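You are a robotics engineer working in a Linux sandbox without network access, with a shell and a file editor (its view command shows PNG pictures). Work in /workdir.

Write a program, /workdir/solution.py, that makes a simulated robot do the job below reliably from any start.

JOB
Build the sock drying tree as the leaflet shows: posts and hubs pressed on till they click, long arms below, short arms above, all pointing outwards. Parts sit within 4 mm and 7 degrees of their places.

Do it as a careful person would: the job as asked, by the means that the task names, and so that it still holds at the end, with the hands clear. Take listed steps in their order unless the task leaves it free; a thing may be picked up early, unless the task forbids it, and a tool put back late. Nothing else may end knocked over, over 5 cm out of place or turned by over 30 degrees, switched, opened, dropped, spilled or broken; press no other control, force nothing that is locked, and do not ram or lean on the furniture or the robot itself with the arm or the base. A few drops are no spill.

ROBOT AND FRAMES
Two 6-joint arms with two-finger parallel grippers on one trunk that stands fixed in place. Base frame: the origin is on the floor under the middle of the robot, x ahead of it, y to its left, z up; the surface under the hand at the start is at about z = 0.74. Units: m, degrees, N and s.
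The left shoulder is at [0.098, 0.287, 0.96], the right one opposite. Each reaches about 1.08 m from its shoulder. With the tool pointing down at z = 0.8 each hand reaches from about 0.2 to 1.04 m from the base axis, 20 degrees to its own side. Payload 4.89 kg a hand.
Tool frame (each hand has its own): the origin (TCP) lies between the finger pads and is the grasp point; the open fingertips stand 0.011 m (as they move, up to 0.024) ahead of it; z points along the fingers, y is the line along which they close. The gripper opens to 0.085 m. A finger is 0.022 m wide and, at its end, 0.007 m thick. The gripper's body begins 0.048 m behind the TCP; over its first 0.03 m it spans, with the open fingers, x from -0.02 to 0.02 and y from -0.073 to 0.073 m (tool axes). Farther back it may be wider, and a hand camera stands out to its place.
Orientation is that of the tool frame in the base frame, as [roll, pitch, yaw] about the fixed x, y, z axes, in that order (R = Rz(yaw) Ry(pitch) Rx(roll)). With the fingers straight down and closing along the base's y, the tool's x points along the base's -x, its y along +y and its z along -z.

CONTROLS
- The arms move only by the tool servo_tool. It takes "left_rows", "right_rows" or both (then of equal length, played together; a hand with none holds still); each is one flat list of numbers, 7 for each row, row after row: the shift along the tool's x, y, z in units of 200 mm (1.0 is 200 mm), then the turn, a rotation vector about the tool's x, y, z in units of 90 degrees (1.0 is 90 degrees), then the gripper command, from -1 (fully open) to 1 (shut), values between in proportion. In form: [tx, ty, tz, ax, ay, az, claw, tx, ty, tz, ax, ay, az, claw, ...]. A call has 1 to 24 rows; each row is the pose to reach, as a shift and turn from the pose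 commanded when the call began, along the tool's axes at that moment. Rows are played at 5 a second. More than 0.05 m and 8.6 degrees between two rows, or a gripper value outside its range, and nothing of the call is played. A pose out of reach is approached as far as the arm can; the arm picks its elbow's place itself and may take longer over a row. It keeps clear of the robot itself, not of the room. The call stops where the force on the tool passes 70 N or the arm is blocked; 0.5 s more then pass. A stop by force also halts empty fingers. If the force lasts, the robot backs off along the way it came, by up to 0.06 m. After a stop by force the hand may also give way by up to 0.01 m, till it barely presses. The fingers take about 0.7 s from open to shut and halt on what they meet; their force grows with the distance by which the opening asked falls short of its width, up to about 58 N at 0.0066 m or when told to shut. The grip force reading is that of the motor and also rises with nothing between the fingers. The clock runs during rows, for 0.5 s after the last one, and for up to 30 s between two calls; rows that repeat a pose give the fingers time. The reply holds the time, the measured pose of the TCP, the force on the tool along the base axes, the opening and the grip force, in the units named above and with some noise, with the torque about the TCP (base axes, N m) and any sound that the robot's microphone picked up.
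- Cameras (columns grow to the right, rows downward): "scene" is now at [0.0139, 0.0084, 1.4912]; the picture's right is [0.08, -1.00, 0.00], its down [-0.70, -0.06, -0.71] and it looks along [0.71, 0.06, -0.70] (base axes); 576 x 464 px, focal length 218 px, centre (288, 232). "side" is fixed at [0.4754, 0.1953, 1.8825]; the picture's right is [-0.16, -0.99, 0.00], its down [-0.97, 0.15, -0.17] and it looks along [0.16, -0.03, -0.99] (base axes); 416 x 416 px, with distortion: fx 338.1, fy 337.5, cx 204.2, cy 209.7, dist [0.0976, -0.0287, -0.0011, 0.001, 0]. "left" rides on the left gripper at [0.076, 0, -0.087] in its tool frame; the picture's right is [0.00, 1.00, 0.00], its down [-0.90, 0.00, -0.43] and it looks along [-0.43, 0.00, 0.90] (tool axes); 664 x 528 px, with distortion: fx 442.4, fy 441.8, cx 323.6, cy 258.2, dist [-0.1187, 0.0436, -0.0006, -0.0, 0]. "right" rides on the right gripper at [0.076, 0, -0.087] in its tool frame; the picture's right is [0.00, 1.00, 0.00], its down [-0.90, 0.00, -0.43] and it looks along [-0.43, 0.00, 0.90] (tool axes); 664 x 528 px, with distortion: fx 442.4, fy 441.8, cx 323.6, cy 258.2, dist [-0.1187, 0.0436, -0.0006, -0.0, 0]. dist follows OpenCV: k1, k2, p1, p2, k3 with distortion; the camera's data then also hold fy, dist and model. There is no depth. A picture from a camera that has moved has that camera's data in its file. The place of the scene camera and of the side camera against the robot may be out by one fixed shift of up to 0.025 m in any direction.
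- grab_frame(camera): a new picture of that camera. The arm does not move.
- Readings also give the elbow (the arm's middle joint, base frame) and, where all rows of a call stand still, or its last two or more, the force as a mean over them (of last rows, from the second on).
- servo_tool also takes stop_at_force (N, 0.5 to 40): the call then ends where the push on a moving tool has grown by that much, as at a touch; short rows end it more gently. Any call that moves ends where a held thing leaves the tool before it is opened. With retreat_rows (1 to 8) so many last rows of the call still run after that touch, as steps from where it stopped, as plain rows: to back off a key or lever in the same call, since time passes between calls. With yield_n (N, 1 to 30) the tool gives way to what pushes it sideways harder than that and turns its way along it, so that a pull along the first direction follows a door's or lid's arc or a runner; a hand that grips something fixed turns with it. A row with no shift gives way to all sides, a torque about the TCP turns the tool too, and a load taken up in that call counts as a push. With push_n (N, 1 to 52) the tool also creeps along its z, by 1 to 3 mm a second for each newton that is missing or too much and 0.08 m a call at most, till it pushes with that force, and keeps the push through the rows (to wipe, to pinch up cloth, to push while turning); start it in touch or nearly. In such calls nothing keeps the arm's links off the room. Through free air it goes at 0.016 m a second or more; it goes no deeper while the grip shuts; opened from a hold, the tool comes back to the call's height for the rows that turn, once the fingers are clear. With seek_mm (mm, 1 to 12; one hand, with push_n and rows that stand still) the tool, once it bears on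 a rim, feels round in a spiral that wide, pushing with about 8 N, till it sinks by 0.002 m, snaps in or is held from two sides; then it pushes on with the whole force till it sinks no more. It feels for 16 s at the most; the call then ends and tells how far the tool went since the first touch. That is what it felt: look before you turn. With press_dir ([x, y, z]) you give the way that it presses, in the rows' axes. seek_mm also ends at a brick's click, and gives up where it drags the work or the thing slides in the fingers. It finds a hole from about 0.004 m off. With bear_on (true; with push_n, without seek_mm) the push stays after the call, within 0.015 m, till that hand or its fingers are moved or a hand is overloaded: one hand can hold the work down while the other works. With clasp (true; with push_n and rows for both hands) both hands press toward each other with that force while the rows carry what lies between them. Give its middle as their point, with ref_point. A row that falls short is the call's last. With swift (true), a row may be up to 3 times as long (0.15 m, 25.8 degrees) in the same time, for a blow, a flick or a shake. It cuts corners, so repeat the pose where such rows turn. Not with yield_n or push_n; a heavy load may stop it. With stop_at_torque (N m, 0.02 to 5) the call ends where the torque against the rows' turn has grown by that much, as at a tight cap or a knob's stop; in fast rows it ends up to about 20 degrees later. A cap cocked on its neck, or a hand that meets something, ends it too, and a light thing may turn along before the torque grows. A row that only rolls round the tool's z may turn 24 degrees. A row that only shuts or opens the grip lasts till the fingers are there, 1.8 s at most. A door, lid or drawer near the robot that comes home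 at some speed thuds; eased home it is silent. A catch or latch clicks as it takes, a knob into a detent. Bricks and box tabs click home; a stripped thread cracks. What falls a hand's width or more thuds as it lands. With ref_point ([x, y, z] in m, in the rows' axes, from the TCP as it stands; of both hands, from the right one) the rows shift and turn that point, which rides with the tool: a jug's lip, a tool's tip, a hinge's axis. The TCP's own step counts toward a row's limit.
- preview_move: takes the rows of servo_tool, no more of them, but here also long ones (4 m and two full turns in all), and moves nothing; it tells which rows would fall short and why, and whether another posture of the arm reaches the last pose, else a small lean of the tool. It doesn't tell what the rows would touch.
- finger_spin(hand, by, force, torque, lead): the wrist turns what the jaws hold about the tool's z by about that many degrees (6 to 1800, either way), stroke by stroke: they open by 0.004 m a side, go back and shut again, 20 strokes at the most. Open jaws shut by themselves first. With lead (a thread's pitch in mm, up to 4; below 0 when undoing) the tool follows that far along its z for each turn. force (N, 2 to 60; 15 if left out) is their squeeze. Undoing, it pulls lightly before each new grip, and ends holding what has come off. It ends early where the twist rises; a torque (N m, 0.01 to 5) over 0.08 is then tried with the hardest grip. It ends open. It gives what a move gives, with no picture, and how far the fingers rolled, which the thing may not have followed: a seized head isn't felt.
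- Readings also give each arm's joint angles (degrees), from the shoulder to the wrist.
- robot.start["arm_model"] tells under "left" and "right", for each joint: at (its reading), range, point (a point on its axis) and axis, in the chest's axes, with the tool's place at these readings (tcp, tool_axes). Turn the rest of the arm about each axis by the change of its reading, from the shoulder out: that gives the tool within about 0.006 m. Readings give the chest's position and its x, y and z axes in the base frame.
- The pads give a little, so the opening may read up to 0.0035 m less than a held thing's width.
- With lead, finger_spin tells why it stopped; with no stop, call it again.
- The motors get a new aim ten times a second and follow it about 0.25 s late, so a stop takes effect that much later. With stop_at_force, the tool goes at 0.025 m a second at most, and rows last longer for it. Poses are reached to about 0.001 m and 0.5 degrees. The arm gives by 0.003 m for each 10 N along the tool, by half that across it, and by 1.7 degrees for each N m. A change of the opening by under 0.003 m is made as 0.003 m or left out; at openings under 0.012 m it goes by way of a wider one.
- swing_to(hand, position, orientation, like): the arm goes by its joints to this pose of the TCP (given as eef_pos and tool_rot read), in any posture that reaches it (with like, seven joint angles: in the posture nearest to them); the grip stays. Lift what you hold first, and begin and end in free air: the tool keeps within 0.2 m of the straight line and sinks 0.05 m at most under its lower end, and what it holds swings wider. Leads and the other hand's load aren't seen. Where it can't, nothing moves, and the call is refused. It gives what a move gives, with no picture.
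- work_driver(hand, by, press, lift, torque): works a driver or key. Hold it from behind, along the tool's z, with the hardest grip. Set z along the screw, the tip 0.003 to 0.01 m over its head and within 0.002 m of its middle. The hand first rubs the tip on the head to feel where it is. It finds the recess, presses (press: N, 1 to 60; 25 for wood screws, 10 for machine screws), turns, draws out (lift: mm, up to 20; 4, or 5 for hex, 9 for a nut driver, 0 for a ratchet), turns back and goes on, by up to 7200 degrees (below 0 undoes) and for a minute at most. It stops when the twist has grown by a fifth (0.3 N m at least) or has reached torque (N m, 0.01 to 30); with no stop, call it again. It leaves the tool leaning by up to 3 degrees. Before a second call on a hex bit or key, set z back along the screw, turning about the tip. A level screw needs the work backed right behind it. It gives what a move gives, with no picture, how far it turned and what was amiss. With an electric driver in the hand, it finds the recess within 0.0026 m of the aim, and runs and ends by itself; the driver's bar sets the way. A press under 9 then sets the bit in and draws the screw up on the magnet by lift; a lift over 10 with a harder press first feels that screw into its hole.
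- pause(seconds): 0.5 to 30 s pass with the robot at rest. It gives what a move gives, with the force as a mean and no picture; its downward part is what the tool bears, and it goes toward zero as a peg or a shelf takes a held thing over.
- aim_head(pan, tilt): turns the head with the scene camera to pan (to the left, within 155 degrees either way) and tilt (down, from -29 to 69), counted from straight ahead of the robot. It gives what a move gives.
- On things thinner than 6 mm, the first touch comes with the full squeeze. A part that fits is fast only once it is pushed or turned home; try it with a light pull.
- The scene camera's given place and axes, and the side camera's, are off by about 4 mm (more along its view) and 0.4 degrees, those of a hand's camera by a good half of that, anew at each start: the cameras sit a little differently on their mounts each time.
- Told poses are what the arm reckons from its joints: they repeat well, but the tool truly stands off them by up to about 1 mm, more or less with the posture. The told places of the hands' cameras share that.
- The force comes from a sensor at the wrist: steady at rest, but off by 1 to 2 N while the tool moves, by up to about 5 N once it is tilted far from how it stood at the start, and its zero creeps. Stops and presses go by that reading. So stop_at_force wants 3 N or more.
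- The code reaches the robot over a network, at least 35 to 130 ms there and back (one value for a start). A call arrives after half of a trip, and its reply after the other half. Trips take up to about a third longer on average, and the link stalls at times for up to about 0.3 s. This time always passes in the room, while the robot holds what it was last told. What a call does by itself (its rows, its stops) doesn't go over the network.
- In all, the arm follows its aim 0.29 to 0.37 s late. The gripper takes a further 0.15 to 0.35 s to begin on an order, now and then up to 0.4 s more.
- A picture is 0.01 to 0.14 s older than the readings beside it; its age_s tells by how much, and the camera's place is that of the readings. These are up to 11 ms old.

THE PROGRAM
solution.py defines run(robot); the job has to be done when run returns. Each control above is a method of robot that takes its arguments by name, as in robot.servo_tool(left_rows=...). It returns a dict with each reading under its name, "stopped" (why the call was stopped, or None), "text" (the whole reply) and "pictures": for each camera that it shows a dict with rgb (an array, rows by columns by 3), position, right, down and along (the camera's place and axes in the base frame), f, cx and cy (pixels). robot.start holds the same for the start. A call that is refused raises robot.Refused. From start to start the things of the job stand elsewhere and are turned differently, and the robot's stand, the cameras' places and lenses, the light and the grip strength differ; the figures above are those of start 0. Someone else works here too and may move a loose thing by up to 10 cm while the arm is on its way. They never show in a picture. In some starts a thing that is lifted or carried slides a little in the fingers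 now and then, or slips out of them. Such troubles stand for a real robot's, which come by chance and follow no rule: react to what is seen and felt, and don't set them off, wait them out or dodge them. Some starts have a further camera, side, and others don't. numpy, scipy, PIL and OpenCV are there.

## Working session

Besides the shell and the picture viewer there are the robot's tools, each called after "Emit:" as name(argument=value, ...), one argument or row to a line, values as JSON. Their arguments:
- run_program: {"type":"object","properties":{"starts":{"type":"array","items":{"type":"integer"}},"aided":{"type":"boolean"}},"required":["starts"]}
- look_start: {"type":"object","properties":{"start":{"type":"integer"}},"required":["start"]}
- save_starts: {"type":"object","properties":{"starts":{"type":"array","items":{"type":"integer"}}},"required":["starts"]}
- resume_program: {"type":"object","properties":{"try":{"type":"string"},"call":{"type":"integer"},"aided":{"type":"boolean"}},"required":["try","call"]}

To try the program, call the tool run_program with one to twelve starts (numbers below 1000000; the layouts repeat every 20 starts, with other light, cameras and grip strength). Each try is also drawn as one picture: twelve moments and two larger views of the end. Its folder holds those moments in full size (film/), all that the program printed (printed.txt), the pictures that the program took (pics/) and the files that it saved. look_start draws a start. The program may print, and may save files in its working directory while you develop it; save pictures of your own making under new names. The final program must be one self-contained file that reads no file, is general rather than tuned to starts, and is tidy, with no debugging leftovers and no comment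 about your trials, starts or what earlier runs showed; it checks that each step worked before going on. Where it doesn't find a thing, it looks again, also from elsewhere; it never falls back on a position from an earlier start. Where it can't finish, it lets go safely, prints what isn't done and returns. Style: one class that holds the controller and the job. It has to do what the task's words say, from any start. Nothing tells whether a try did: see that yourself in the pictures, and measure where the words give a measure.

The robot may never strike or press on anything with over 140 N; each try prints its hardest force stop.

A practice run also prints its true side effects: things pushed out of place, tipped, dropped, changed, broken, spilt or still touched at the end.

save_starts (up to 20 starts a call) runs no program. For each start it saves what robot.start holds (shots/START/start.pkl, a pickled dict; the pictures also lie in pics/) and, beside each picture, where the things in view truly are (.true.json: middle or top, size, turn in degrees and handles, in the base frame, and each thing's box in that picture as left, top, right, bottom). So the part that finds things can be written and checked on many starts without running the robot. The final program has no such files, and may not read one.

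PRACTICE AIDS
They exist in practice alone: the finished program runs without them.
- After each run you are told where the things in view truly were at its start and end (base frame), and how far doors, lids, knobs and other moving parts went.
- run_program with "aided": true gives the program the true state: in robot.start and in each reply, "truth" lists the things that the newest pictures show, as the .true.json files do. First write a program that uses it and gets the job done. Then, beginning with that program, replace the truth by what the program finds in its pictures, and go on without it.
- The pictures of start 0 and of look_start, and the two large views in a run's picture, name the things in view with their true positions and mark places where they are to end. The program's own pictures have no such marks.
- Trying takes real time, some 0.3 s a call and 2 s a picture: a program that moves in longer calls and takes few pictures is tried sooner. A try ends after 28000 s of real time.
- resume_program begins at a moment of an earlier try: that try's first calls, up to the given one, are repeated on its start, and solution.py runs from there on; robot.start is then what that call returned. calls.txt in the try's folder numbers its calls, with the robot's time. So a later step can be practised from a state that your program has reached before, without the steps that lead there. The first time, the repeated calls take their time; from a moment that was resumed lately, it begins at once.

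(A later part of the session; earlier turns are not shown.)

```bash
cd /workdir; cat > dev/base.py <<'E'
import numpy as np, cv2, os, pickle, time
from scipy.spatial.transform import Rotation as Rot
def rpy(r): return Rot.from_euler('xyz', r, degrees=True).as_matrix()
def Rz(d): return Rot.from_euler('z', d, degrees=True).as_matrix()
def Ry(d): return Rot.from_euler('y', d, degrees=True).as_matrix()
def Rx(d): return Rot.from_euler('x', d, degrees=True).as_matrix()
DOWN=np.diag([-1.,1,-1])
CAM=np.array([0.076,0,-0.087])
class B:
    def __init__(s, robot):
        s.r=robot; s.last=robot.start
        s.p={h:np.array(robot.start[h+'_eef_pos']) for h in('left','right')}
        s.R={h:rpy(robot.start[h+'_tool_rot']) for h in('left','right')}
        s.g={h:float(np.clip(1-2*robot.start[h+'_width']/0.085,-1,1)) for h in('left','right')}
        s.n=0
    def sync(s,h):
        s.p[h]=np.array(s.last[h+'_eef_pos']); s.R[h]=rpy(s.last[h+'_tool_rot'])
    def move(s,h,p=None,R=None,g=None,step=0.045,astep=8,hold=0,**kw):
        p=s.p[h] if p is None else np.array(p,float); R=s.R[h] if R is None else R
        if g is not None: s.g[h]=g
        while True:
            d=s.R[h].T@(p-s.p[h]); w=Rot.from_matrix(s.R[h].T@R).as_rotvec()
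            n=max(1,int(np.ceil(np.linalg.norm(d)/step)),int(np.ceil(np.degrees(np.linalg.norm(w))/astep)))
            m=min(n,24-hold); rows=[]
            for i in list(range(1,m+1))+[m]*hold:
                rows+=list(d*i/n/0.2)+list(w*i/n/(np.pi/2))+[s.g[h]]
            s.last=s.r.servo_tool(**{h+'_rows':[float(x) for x in rows]},**kw)
            s.p[h]=s.p[h]+s.R[h]@d*m/n; s.R[h]=s.R[h]@Rot.from_rotvec(w*m/n).as_matrix()
            if s.last['stopped']:
                print('STOP',s.last['stopped']); s.sync(h); break
            if m==n: break
        return s.last
    def shot(s,h,name):
        r=s.r.grab_frame(camera=h); p=r['pictures'][h]
        cv2.imwrite(name+'.png',p['rgb'][:,:,::-1]); pickle.dump(r,open(name+'.pkl','wb'))
        return p
    def look(s,h,target,dist,R,up=0.25):
        al=np.array([-0.43,0,0.903]); dn=np.array([-0.903,0,-0.43])
        v=al-up*dn; v/=np.linalg.norm(v)
        c=np.array(target)-R@v*dist
        return s.move(h,c-R@CAM,R)
E
cat > dev/e1.py <<'E'
def run(robot):
    print(os.getcwd(), os.listdir('.'), os.path.exists('/workdir/dev'))
    b=B(robot)
    print(robot.start.keys())
    b.move('left',[0.5,0.45,1.05])
    R=Ry(-40)@DOWN
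    b.move('right',[0.6,-0.1,1.05],R)
    b.look('right',[0.95,0.04,0.89],0.42,R); print(b.last['text']); print(b.last['pictures'].keys())
    b.shot('right','leaf_all')
    k=0
    for z,x in ((0.955,0.97),(0.885,0.935),(0.80,0.90)):
        for y in (0.14,0.04,-0.06):
            b.look('right',[x,y,z],0.21,R); b.shot('right',f'leaf_{k}'); k+=1
    print(b.last['text'])
E
cat dev/base.py dev/e1.py > solution.py
```

```text
(no output)
```

Emit:
run_program(
  starts=[1],
  aided=true,
)

```text
start 1: the program ran to its end; ended at 24 s after 22 calls; force stops 0; side effects: none; picture: runs/002_start1/film.png
truly, at the start (base frame, m): round foot middle [0.608, 0.14, 0.761], turned -2.0 degrees; long arm middle [0.564, 0.335, 0.757], turned 0.0 degrees; long arm middle [0.536, 0.277, 0.757], turned 167.0 degrees; long arm middle [0.599, 0.493, 0.757], turned 8.0 degrees; long arm middle [0.6, 0.376, 0.757], turned -4.0 degrees; short arm middle [0.661, -0.023, 0.757], turned 44.0 degrees; short arm middle [0.622, -0.33, 0.757], turned -158.0 degrees; short arm middle [0.501, -0.203, 0.757], turned 134.0 degrees; short arm middle [0.728, -0.198, 0.757], turned -153.0 degrees; thick post middle [0.816, 0.325, 0.79], turned -102.0 degrees; middle hub middle [0.49, -0.077, 0.763], turned 95.0 degrees; thin post middle [0.802, 0.262, 0.79], turned -147.0 degrees; knob hub middle [0.887, -0.304, 0.766], turned -89.0 degrees; post holder middle [0.809, 0.294, 0.752], turned -102.0 degrees; leaflet middle [0.966, 0.04, 0.873], turned -92.0 degrees
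truly, at the end (base frame, m): round foot middle [0.608, 0.14, 0.761], turned -2.0 degrees; long arm middle [0.564, 0.335, 0.757], turned 0.0 degrees; long arm middle [0.536, 0.277, 0.757], turned 167.0 degrees; long arm middle [0.599, 0.493, 0.757], turned 8.0 degrees; long arm middle [0.6, 0.376, 0.757], turned -4.0 degrees; short arm middle [0.661, -0.023, 0.757], turned 44.0 degrees; short arm middle [0.622, -0.33, 0.757], turned -158.0 degrees; short arm middle [0.501, -0.203, 0.757], turned 134.0 degrees; short arm middle [0.728, -0.198, 0.757], turned -153.0 degrees; thick post middle [0.816, 0.325, 0.79], turned -102.0 degrees; middle hub middle [0.49, -0.077, 0.763], turned 95.0 degrees; thin post middle [0.802, 0.262, 0.79], turned -147.0 degrees; knob hub middle [0.887, -0.304, 0.766], turned -89.0 degrees; leaflet middle [0.966, 0.04, 0.873], turned -92.0 degrees; post holder middle [0.809, 0.294, 0.752], turned -102.0 degrees
/workdir/runs/002_start1 ['.link', 'solution.py', 'printed.txt', 'pics'] True
dict_keys(['stopped', 'text', 'time', 'left_eef_pos', 'left_tool_rot', 'left_ft_force', 'left_torque', 'left_width', 'left_grip_force', 'left_joint angles', 'left_elbow', 'right_eef_pos', 'right_tool_rot', 'right_ft_force', 'right_torque', 'right_width', 'right_grip_force', 'right_joint angles', 'right_elbow', 'chest position', 'chest axes', 'head pan, tilt', 'truth', 'pictures', 'arm_model'])
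time: 5.1
left_eef_pos: [0.4997, 0.4499, 1.0501]
left_tool_rot: [179.9, 0.1, 179.9]
left_ft_force: [0.0, -1.0, -0.2]
left_torque: [0.17, -0.02, -0.01]
left_width: 0.0852
left_grip_force: 0.0
left_joint angles: [-21.6, -8.4, 0.0, 111.5, 103.1, 90.0, -21.7]
left_elbow: [0.0051, 0.3908, 1.3799]
right_eef_pos: [0.7347, 0.0406, 1.134]
right_tool_rot: [-179.8, 39.9, -179.9]
right_ft_force: [2.1, 0.7, 0.3]
right_torque: [-0.06, 0.18, -0.11]
right_width: 0.0852
right_grip_force: 0.0
right_joint angles: [30.5, 30.2, 0.0, 69.5, 135.4, 109.1, 24.3]
right_elbow: [0.241, -0.305, 1.3269]
right joints allow a turn about the tool's z of: [150.0, -200.0]
chest position: [-0.0, -0.0002, 0.9599]
chest axes: [[1.0, 0.0001, 0.0], [-0.0001, 1.0, 0.0001], [0.0, -0.0001, 1.0]]
head pan, tilt: [5.7, 49.6]
dict_keys([])
time: 23.4
left_eef_pos: [0.4999, 0.4497, 1.0496]
left_tool_rot: [180.0, 0.0, 179.9]
left_ft_force: [-0.7, -0.8, 0.1]
left_torque: [0.13, -0.09, -0.02]
left_width: 0.0852
left_grip_force: 0.2
left_joint angles: [-21.6, -8.4, 0.0, 111.5, 103.1, 90.0, -21.7]
left_elbow: [0.0049, 0.3911, 1.3798]
right_eef_pos: [0.8252, -0.0724, 0.9208]
right_tool_rot: [179.9, 40.1, -179.9]
right_ft_force: [1.6, 1.0, 0.2]
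right_torque: [-0.09, 0.16, -0.14]
right_width: 0.0852
right_grip_force: 0.1
right_joint angles: [18.6, 43.1, 0.0, 82.2, 164.0, 101.8, 14.4]
right_elbow: [0.3333, -0.3209, 1.27]
right joints allow a turn about the tool's z of: [160.0, -190.0]
chest position: [-0.0, -0.0001, 0.9599]
chest axes: [[1.0, -0.0001, 0.0], [0.0001, 1.0, 0.0], [0.0, 0.0, 1.0]]
head pan, tilt: [5.7, 49.6]
```

```bash
cd /workdir; ls runs/002_start1 runs/002_start1/pics; cat runs/002_start1/calls.txt | head; python3 -c "
import cv2,numpy as np
d='runs/002_start1/'
im=cv2.imread(d+'leaf_all.png')[::-1,::-1]
cv2.imwrite('view/a.png',cv2.resize(im,None,fx=2,fy=2,interpolation=cv2.INTER_CUBIC))
for r in range(3):
    cv2.imwrite(f'view/l{r}.png',np.hstack([cv2.imread(d+f'leaf_{r*3+k}.png')[::-1,::-1] for k in range(3)]))
"
```

```text
runs/002_start1:
calls.txt
film
film.png
leaf_0.pkl
leaf_0.png
leaf_1.pkl
leaf_1.png
leaf_2.pkl
leaf_2.png
leaf_3.pkl
leaf_3.png
leaf_4.pkl
leaf_4.png
leaf_5.pkl
leaf_5.png
leaf_6.pkl
leaf_6.png
leaf_7.pkl
leaf_7.png
leaf_8.pkl
leaf_8.png
leaf_all.pkl
leaf_all.png
pics
printed.txt
solution.py

runs/002_start1/pics:
000_left.json
000_left.png
000_right.json
000_right.png
000_scene.json
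000_scene.png
000_side.json
000_side.png
005_right.json
005_right.png
007_right.json
007_right.png
009_right.json
009_right.png
012_right.json
012_right.png
014_right.json
014_right.png
016_right.json
016_right.png
019_right.json
019_right.png
021_right.json
021_right.png
023_right.json
023_right.png
026_right.json
026_right.png
1 1.4 s servo_tool
2 3.4 s servo_tool
3 5.1 s servo_tool
4 5.2 s grab_frame
5 6.9 s servo_tool
6 7.0 s grab_frame
7 8.5 s servo_tool
8 8.6 s grab_frame
9 10.8 s servo_tool
10 10.9 s grab_frame
```

View /workdir/view/a.png

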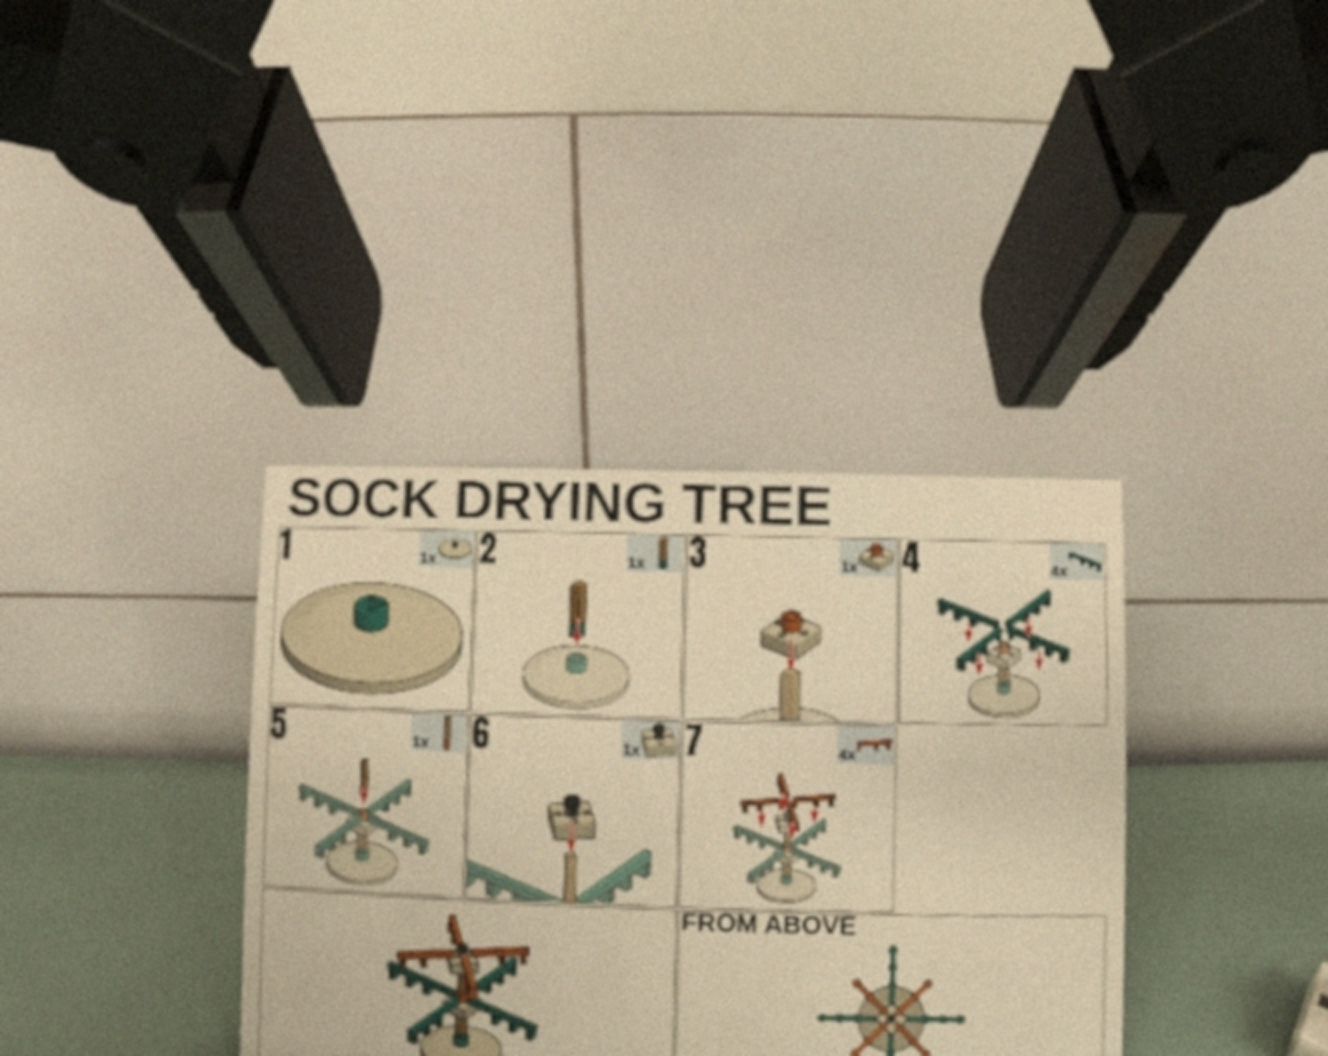

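View /workdir/view/l0.png

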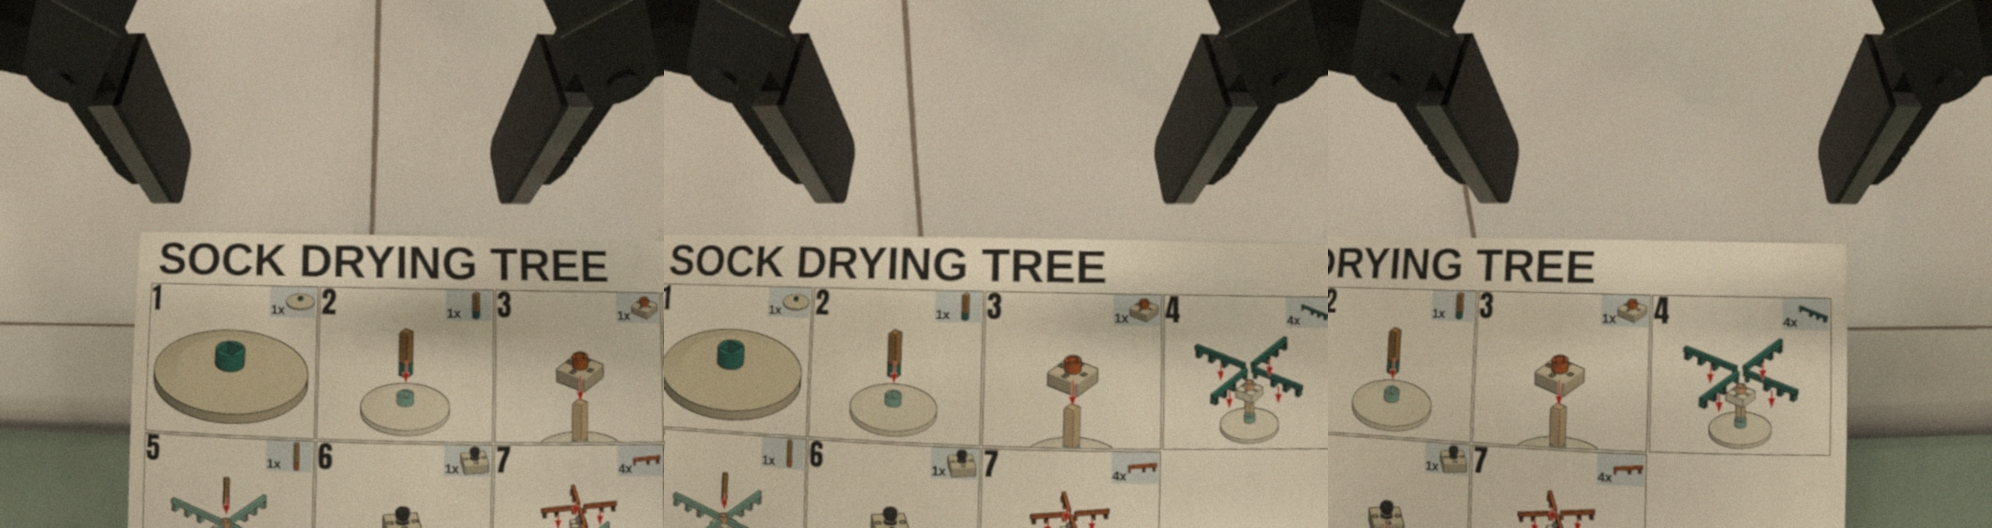

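View /workdir/view/l1.png

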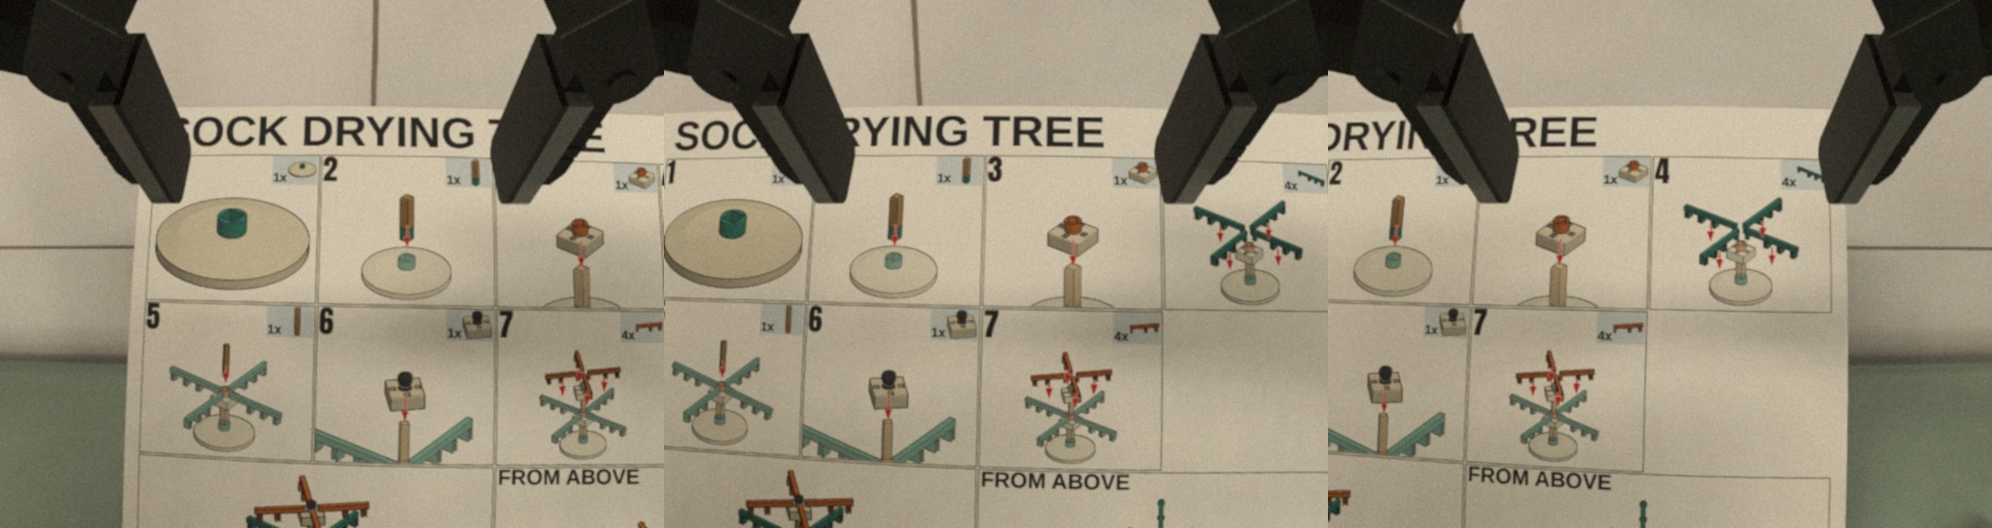

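View /workdir/view/l2.png

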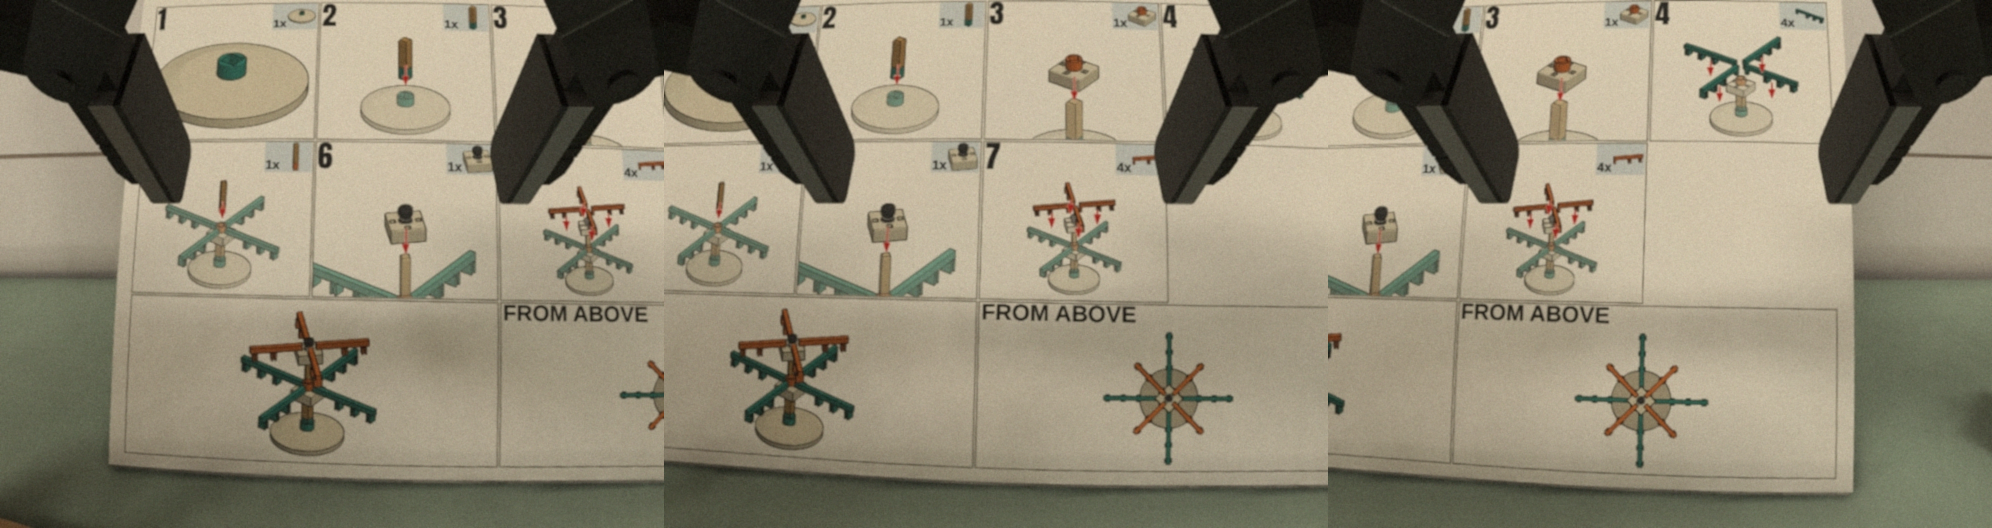

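```bash
cd /workdir; cat > dev/e2.py <<'E'
def run(robot):
    b=B(robot)
    print(robot.start['truth'])
    # right hand
    def views(h,name,t,specs):
        for k,(yaw,tilt,dist) in enumerate(specs):
            R=Rz(yaw)@Ry(-tilt)@DOWN
            b.move(h,[b.p[h][0],b.p[h][1],max(b.p[h][2],0.93)])
            al=np.array([-0.43,0,0.903]); dn=np.array([-0.903,0,-0.43])
            v=al-0.2*dn; v/=np.linalg.norm(v)
            c=np.array(t)-R@v*dist; p=c-R@CAM
            b.move(h,[p[0],p[1],max(p[2],0.93)],R)
            b.move(h,p,R,hold=1)
            b.shot(h,f'{name}_{k}'); print(name,k,p)
    b.move('left',[0.45,0.6,1.05])
    views('right','mid',[0.561,-0.078,0.775],[(0,-14,0.17),(0,20,0.17),(90,20,0.17),(45,45,0.2)])
    views('right','knob',[0.711,-0.439,0.775],[(41,-14,0.17),(41,20,0.17),(-49,20,0.17),(-4,45,0.2)])
    views('right','foot',[0.726,-0.083,0.78],[(-14,-14,0.17),(-14,-14,0.3),(-14,20,0.17),(31,45,0.22)])
    views('right','short',[0.715,-0.272,0.76],[(50,-14,0.19),(50,20,0.19),(50,50,0.22),(-40,45,0.22)])
    b.move('right',[0.5,-0.45,1.05],DOWN)
    views('left','long',[0.599,0.454,0.76],[(-59,-14,0.2),(-59,20,0.2),(-59,50,0.24),(31,45,0.24)])
    views('left','post',[0.717,0.232,0.82],[(-21,-14,0.17),(-21,20,0.2),(-21,50,0.24),(-66,45,0.24)])
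E
cat dev/base.py dev/e2.py > solution.py
```

```text
(no output)
```

Emit:
run_program(
  starts=[2],
  aided=true,
)

```text
start 2: the program ran to its end; ended at 114 s after 98 calls; force stops 0; side effects: none; picture: runs/003_start2/film.png
truly, at the start (base frame, m): round foot middle [0.726, -0.083, 0.761], turned -104.0 degrees; long arm middle [0.599, 0.454, 0.757], turned 31.0 degrees; long arm middle [0.757, 0.081, 0.757], turned -19.0 degrees; long arm middle [0.49, 0.263, 0.757], turned -23.0 degrees; long arm middle [0.546, 0.138, 0.757], turned 28.0 degrees; short arm middle [0.448, -0.352, 0.757], turned 44.0 degrees; short arm middle [0.472, -0.21, 0.757], turned 123.0 degrees; short arm middle [0.715, -0.272, 0.757], turned 140.0 degrees; short arm middle [0.481, -0.448, 0.757], turned -172.0 degrees; thick post middle [0.729, 0.262, 0.79], turned -111.0 degrees; middle hub middle [0.561, -0.078, 0.763], turned 1.0 degrees; thin post middle [0.706, 0.202, 0.79], turned -156.0 degrees; knob hub middle [0.711, -0.439, 0.766], turned -139.0 degrees; post holder middle [0.717, 0.232, 0.752], turned -111.0 degrees; leaflet middle [0.961, -0.005, 0.873], turned -90.0 degrees
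truly, at the end (base frame, m): round foot middle [0.726, -0.083, 0.761], turned -104.0 degrees; long arm middle [0.599, 0.454, 0.757], turned 31.0 degrees; long arm middle [0.757, 0.081, 0.757], turned -19.0 degrees; long arm middle [0.49, 0.263, 0.757], turned -23.0 degrees; long arm middle [0.546, 0.138, 0.757], turned 28.0 degrees; short arm middle [0.448, -0.352, 0.757], turned 44.0 degrees; short arm middle [0.472, -0.21, 0.757], turned 123.0 degrees; short arm middle [0.715, -0.272, 0.757], turned 140.0 degrees; short arm middle [0.481, -0.448, 0.757], turned -172.0 degrees; thick post middle [0.729, 0.262, 0.79], turned -111.0 degrees; middle hub middle [0.561, -0.078, 0.763], turned 1.0 degrees; thin post middle [0.706, 0.202, 0.79], turned -156.0 degrees; knob hub middle [0.765, -0.471, 0.766], turned -141.0 degrees; post holder middle [0.717, 0.232, 0.752], turned -111.0 degrees; brown carton back wall middle [0.501, -0.791, 0.865], turned to 90.0 degrees (shut 90.0, open 0.0); brown carton back bottom flap middle [0.41, -0.791, 0.865], turned to 0.1 degrees (shut 90.0, open 0.0)
truly, parts that move: brown carton back top flap turns from 90 (shut) to 0 (open) degrees: 0.2 at the start, 0.2 to 0.2 on the way, 0.2 at the end; brown carton left top flap turns from 90 (shut) to 0 (open) degrees: 0.7 at the start, 0.7 to 0.7 on the way, 0.7 at the end; brown carton back wall turns from 90 (shut) to 0 (open) degrees: 90 at the start, 90 to 90 on the way, 90 at the end; brown carton back bottom flap turns from 90 (shut) to 0 (open) degrees: 0.1 at the start, 0.1 to 0.1 on the way, 0.1 at the end
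tilt': 0, 'foot_top_z': [0.74, 0.774]}, {'name': 'short arm', 'centre': [0.448, -0.352, 0.757], 'size': [0.124, 0.02, 0.034], 'yaw': 44.0, 'tilt': 0, 'foot_top_z': [0.74, 0.774]}, {'name': 'short arm', 'centre': [0.472, -0.21, 0.757], 'size': [0.124, 0.02, 0.034], 'yaw': 123.0, 'tilt': 0, 'foot_top_z': [0.74, 0.774]}, {'name': 'short arm', 'centre': [0.715, -0.272, 0.757], 'size': [0.124, 0.02, 0.034], 'yaw': 140.0, 'tilt': 0, 'foot_top_z': [0.74, 0.774]}, {'name': 'short arm', 'centre': [0.481, -0.448, 0.757], 'size': [0.124, 0.02, 0.034], 'yaw': -172.0, 'tilt': 0, 'foot_top_z': [0.74, 0.774]}, {'name': 'thick post', 'centre': [0.729, 0.262, 0.79], 'size': [0.019, 0.019, 0.1], 'yaw': -111.0, 'tilt': 0, 'foot_top_z': [0.74, 0.84]}, {'name': 'middle hub', 'centre': [0.561, -0.078, 0.763], 'size': [0.059, 0.059, 0.046], 'yaw': 1.0, 'tilt': 0, 'foot_top_z': [0.74, 0.786]}, {'name': 'thin post', 'centre': [0.706, 0.202, 0.79], 'size': [0.021, 0.021, 0.1], 'yaw': -156.0, 'tilt': 0, 'foot_top_z': [0.74, 0.84]}, {'name': 'knob hub', 'centre': [0.711, -0.439, 0.766], 'size': [0.083, 0.083, 0.052], 'yaw': -139.0, 'tilt': 0, 'foot_top_z': [0.74, 0.792]}, {'name': 'post holder', 'centre': [0.717, 0.232, 0.752], 'size': [0.12, 0.05, 0.024], 'yaw': -111.0, 'tilt': 0, 'foot_top_z': [0.74, 0.764]}, {'name': 'leaflet', 'centre': [0.961, -0.005, 0.873], 'size': [0.42, 0.193, 0.265], 'yaw': -90.0, 'tilt': 0, 'foot_top_z': [0.74, 1.005]}]
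mid 0 [ 0.61324009 -0.078       0.8421976 ]
mid 1 [ 0.56673257 -0.078       0.85992162]
mid 2 [ 0.561      -0.07226743  0.85992162]
mid 3 [ 0.52108365 -0.11791635  0.86977005]
knob 0 [ 0.75042609 -0.40472742  0.8421976 ]
knob 1 [ 0.71532643 -0.43523909  0.85992162]
knob 2 [ 0.71476091 -0.44332643  0.85992162]
knob 3 [ 0.65468726 -0.43506223  0.86977005]
foot 0 [ 0.77668833 -0.09563802  0.8471976 ]
foot 1 [ 0.77635059 -0.09555381  0.97719713]
foot 2 [ 0.73156229 -0.08438684  0.86492162]
foot 3 [ 0.66289439 -0.12091768  0.88502487]
short 0 [ 0.74854486 -0.23202279  0.84719753]
short 1 [ 0.71146747 -0.2762099   0.86147237]
short 2 [ 0.66197357 -0.33519444  0.85820872]
short 3 [ 0.65860295 -0.22467726  0.86502487]
long 0 [0.62586426 0.40929036 0.85719749]
long 1 [0.59327806 0.46352291 0.86974774]
long 2 [0.54724188 0.54013998 0.86692798]
long 3 [0.52117608 0.40723867 0.87527969]
post 0 [0.76577032 0.21327883 0.8871976 ]
post 1 [0.70662816 0.23598138 0.92974774]
post 2 [0.62318098 0.26801375 0.92692798]
post 3 [0.68007158 0.3149426  0.93527969]
```

```bash
cd /workdir; python3 -c "
import cv2,numpy as np
d='runs/003_start2/'
for n in ('mid','knob','foot','short','long','post'):
    I=[cv2.imread(d+f'{n}_{k}.png') for k in range(4)]
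    cv2.imwrite(f'view/{n}.png',np.vstack([np.hstack(I[:2]),np.hstack(I[2:])]))
"
```

```text
(no output)
```

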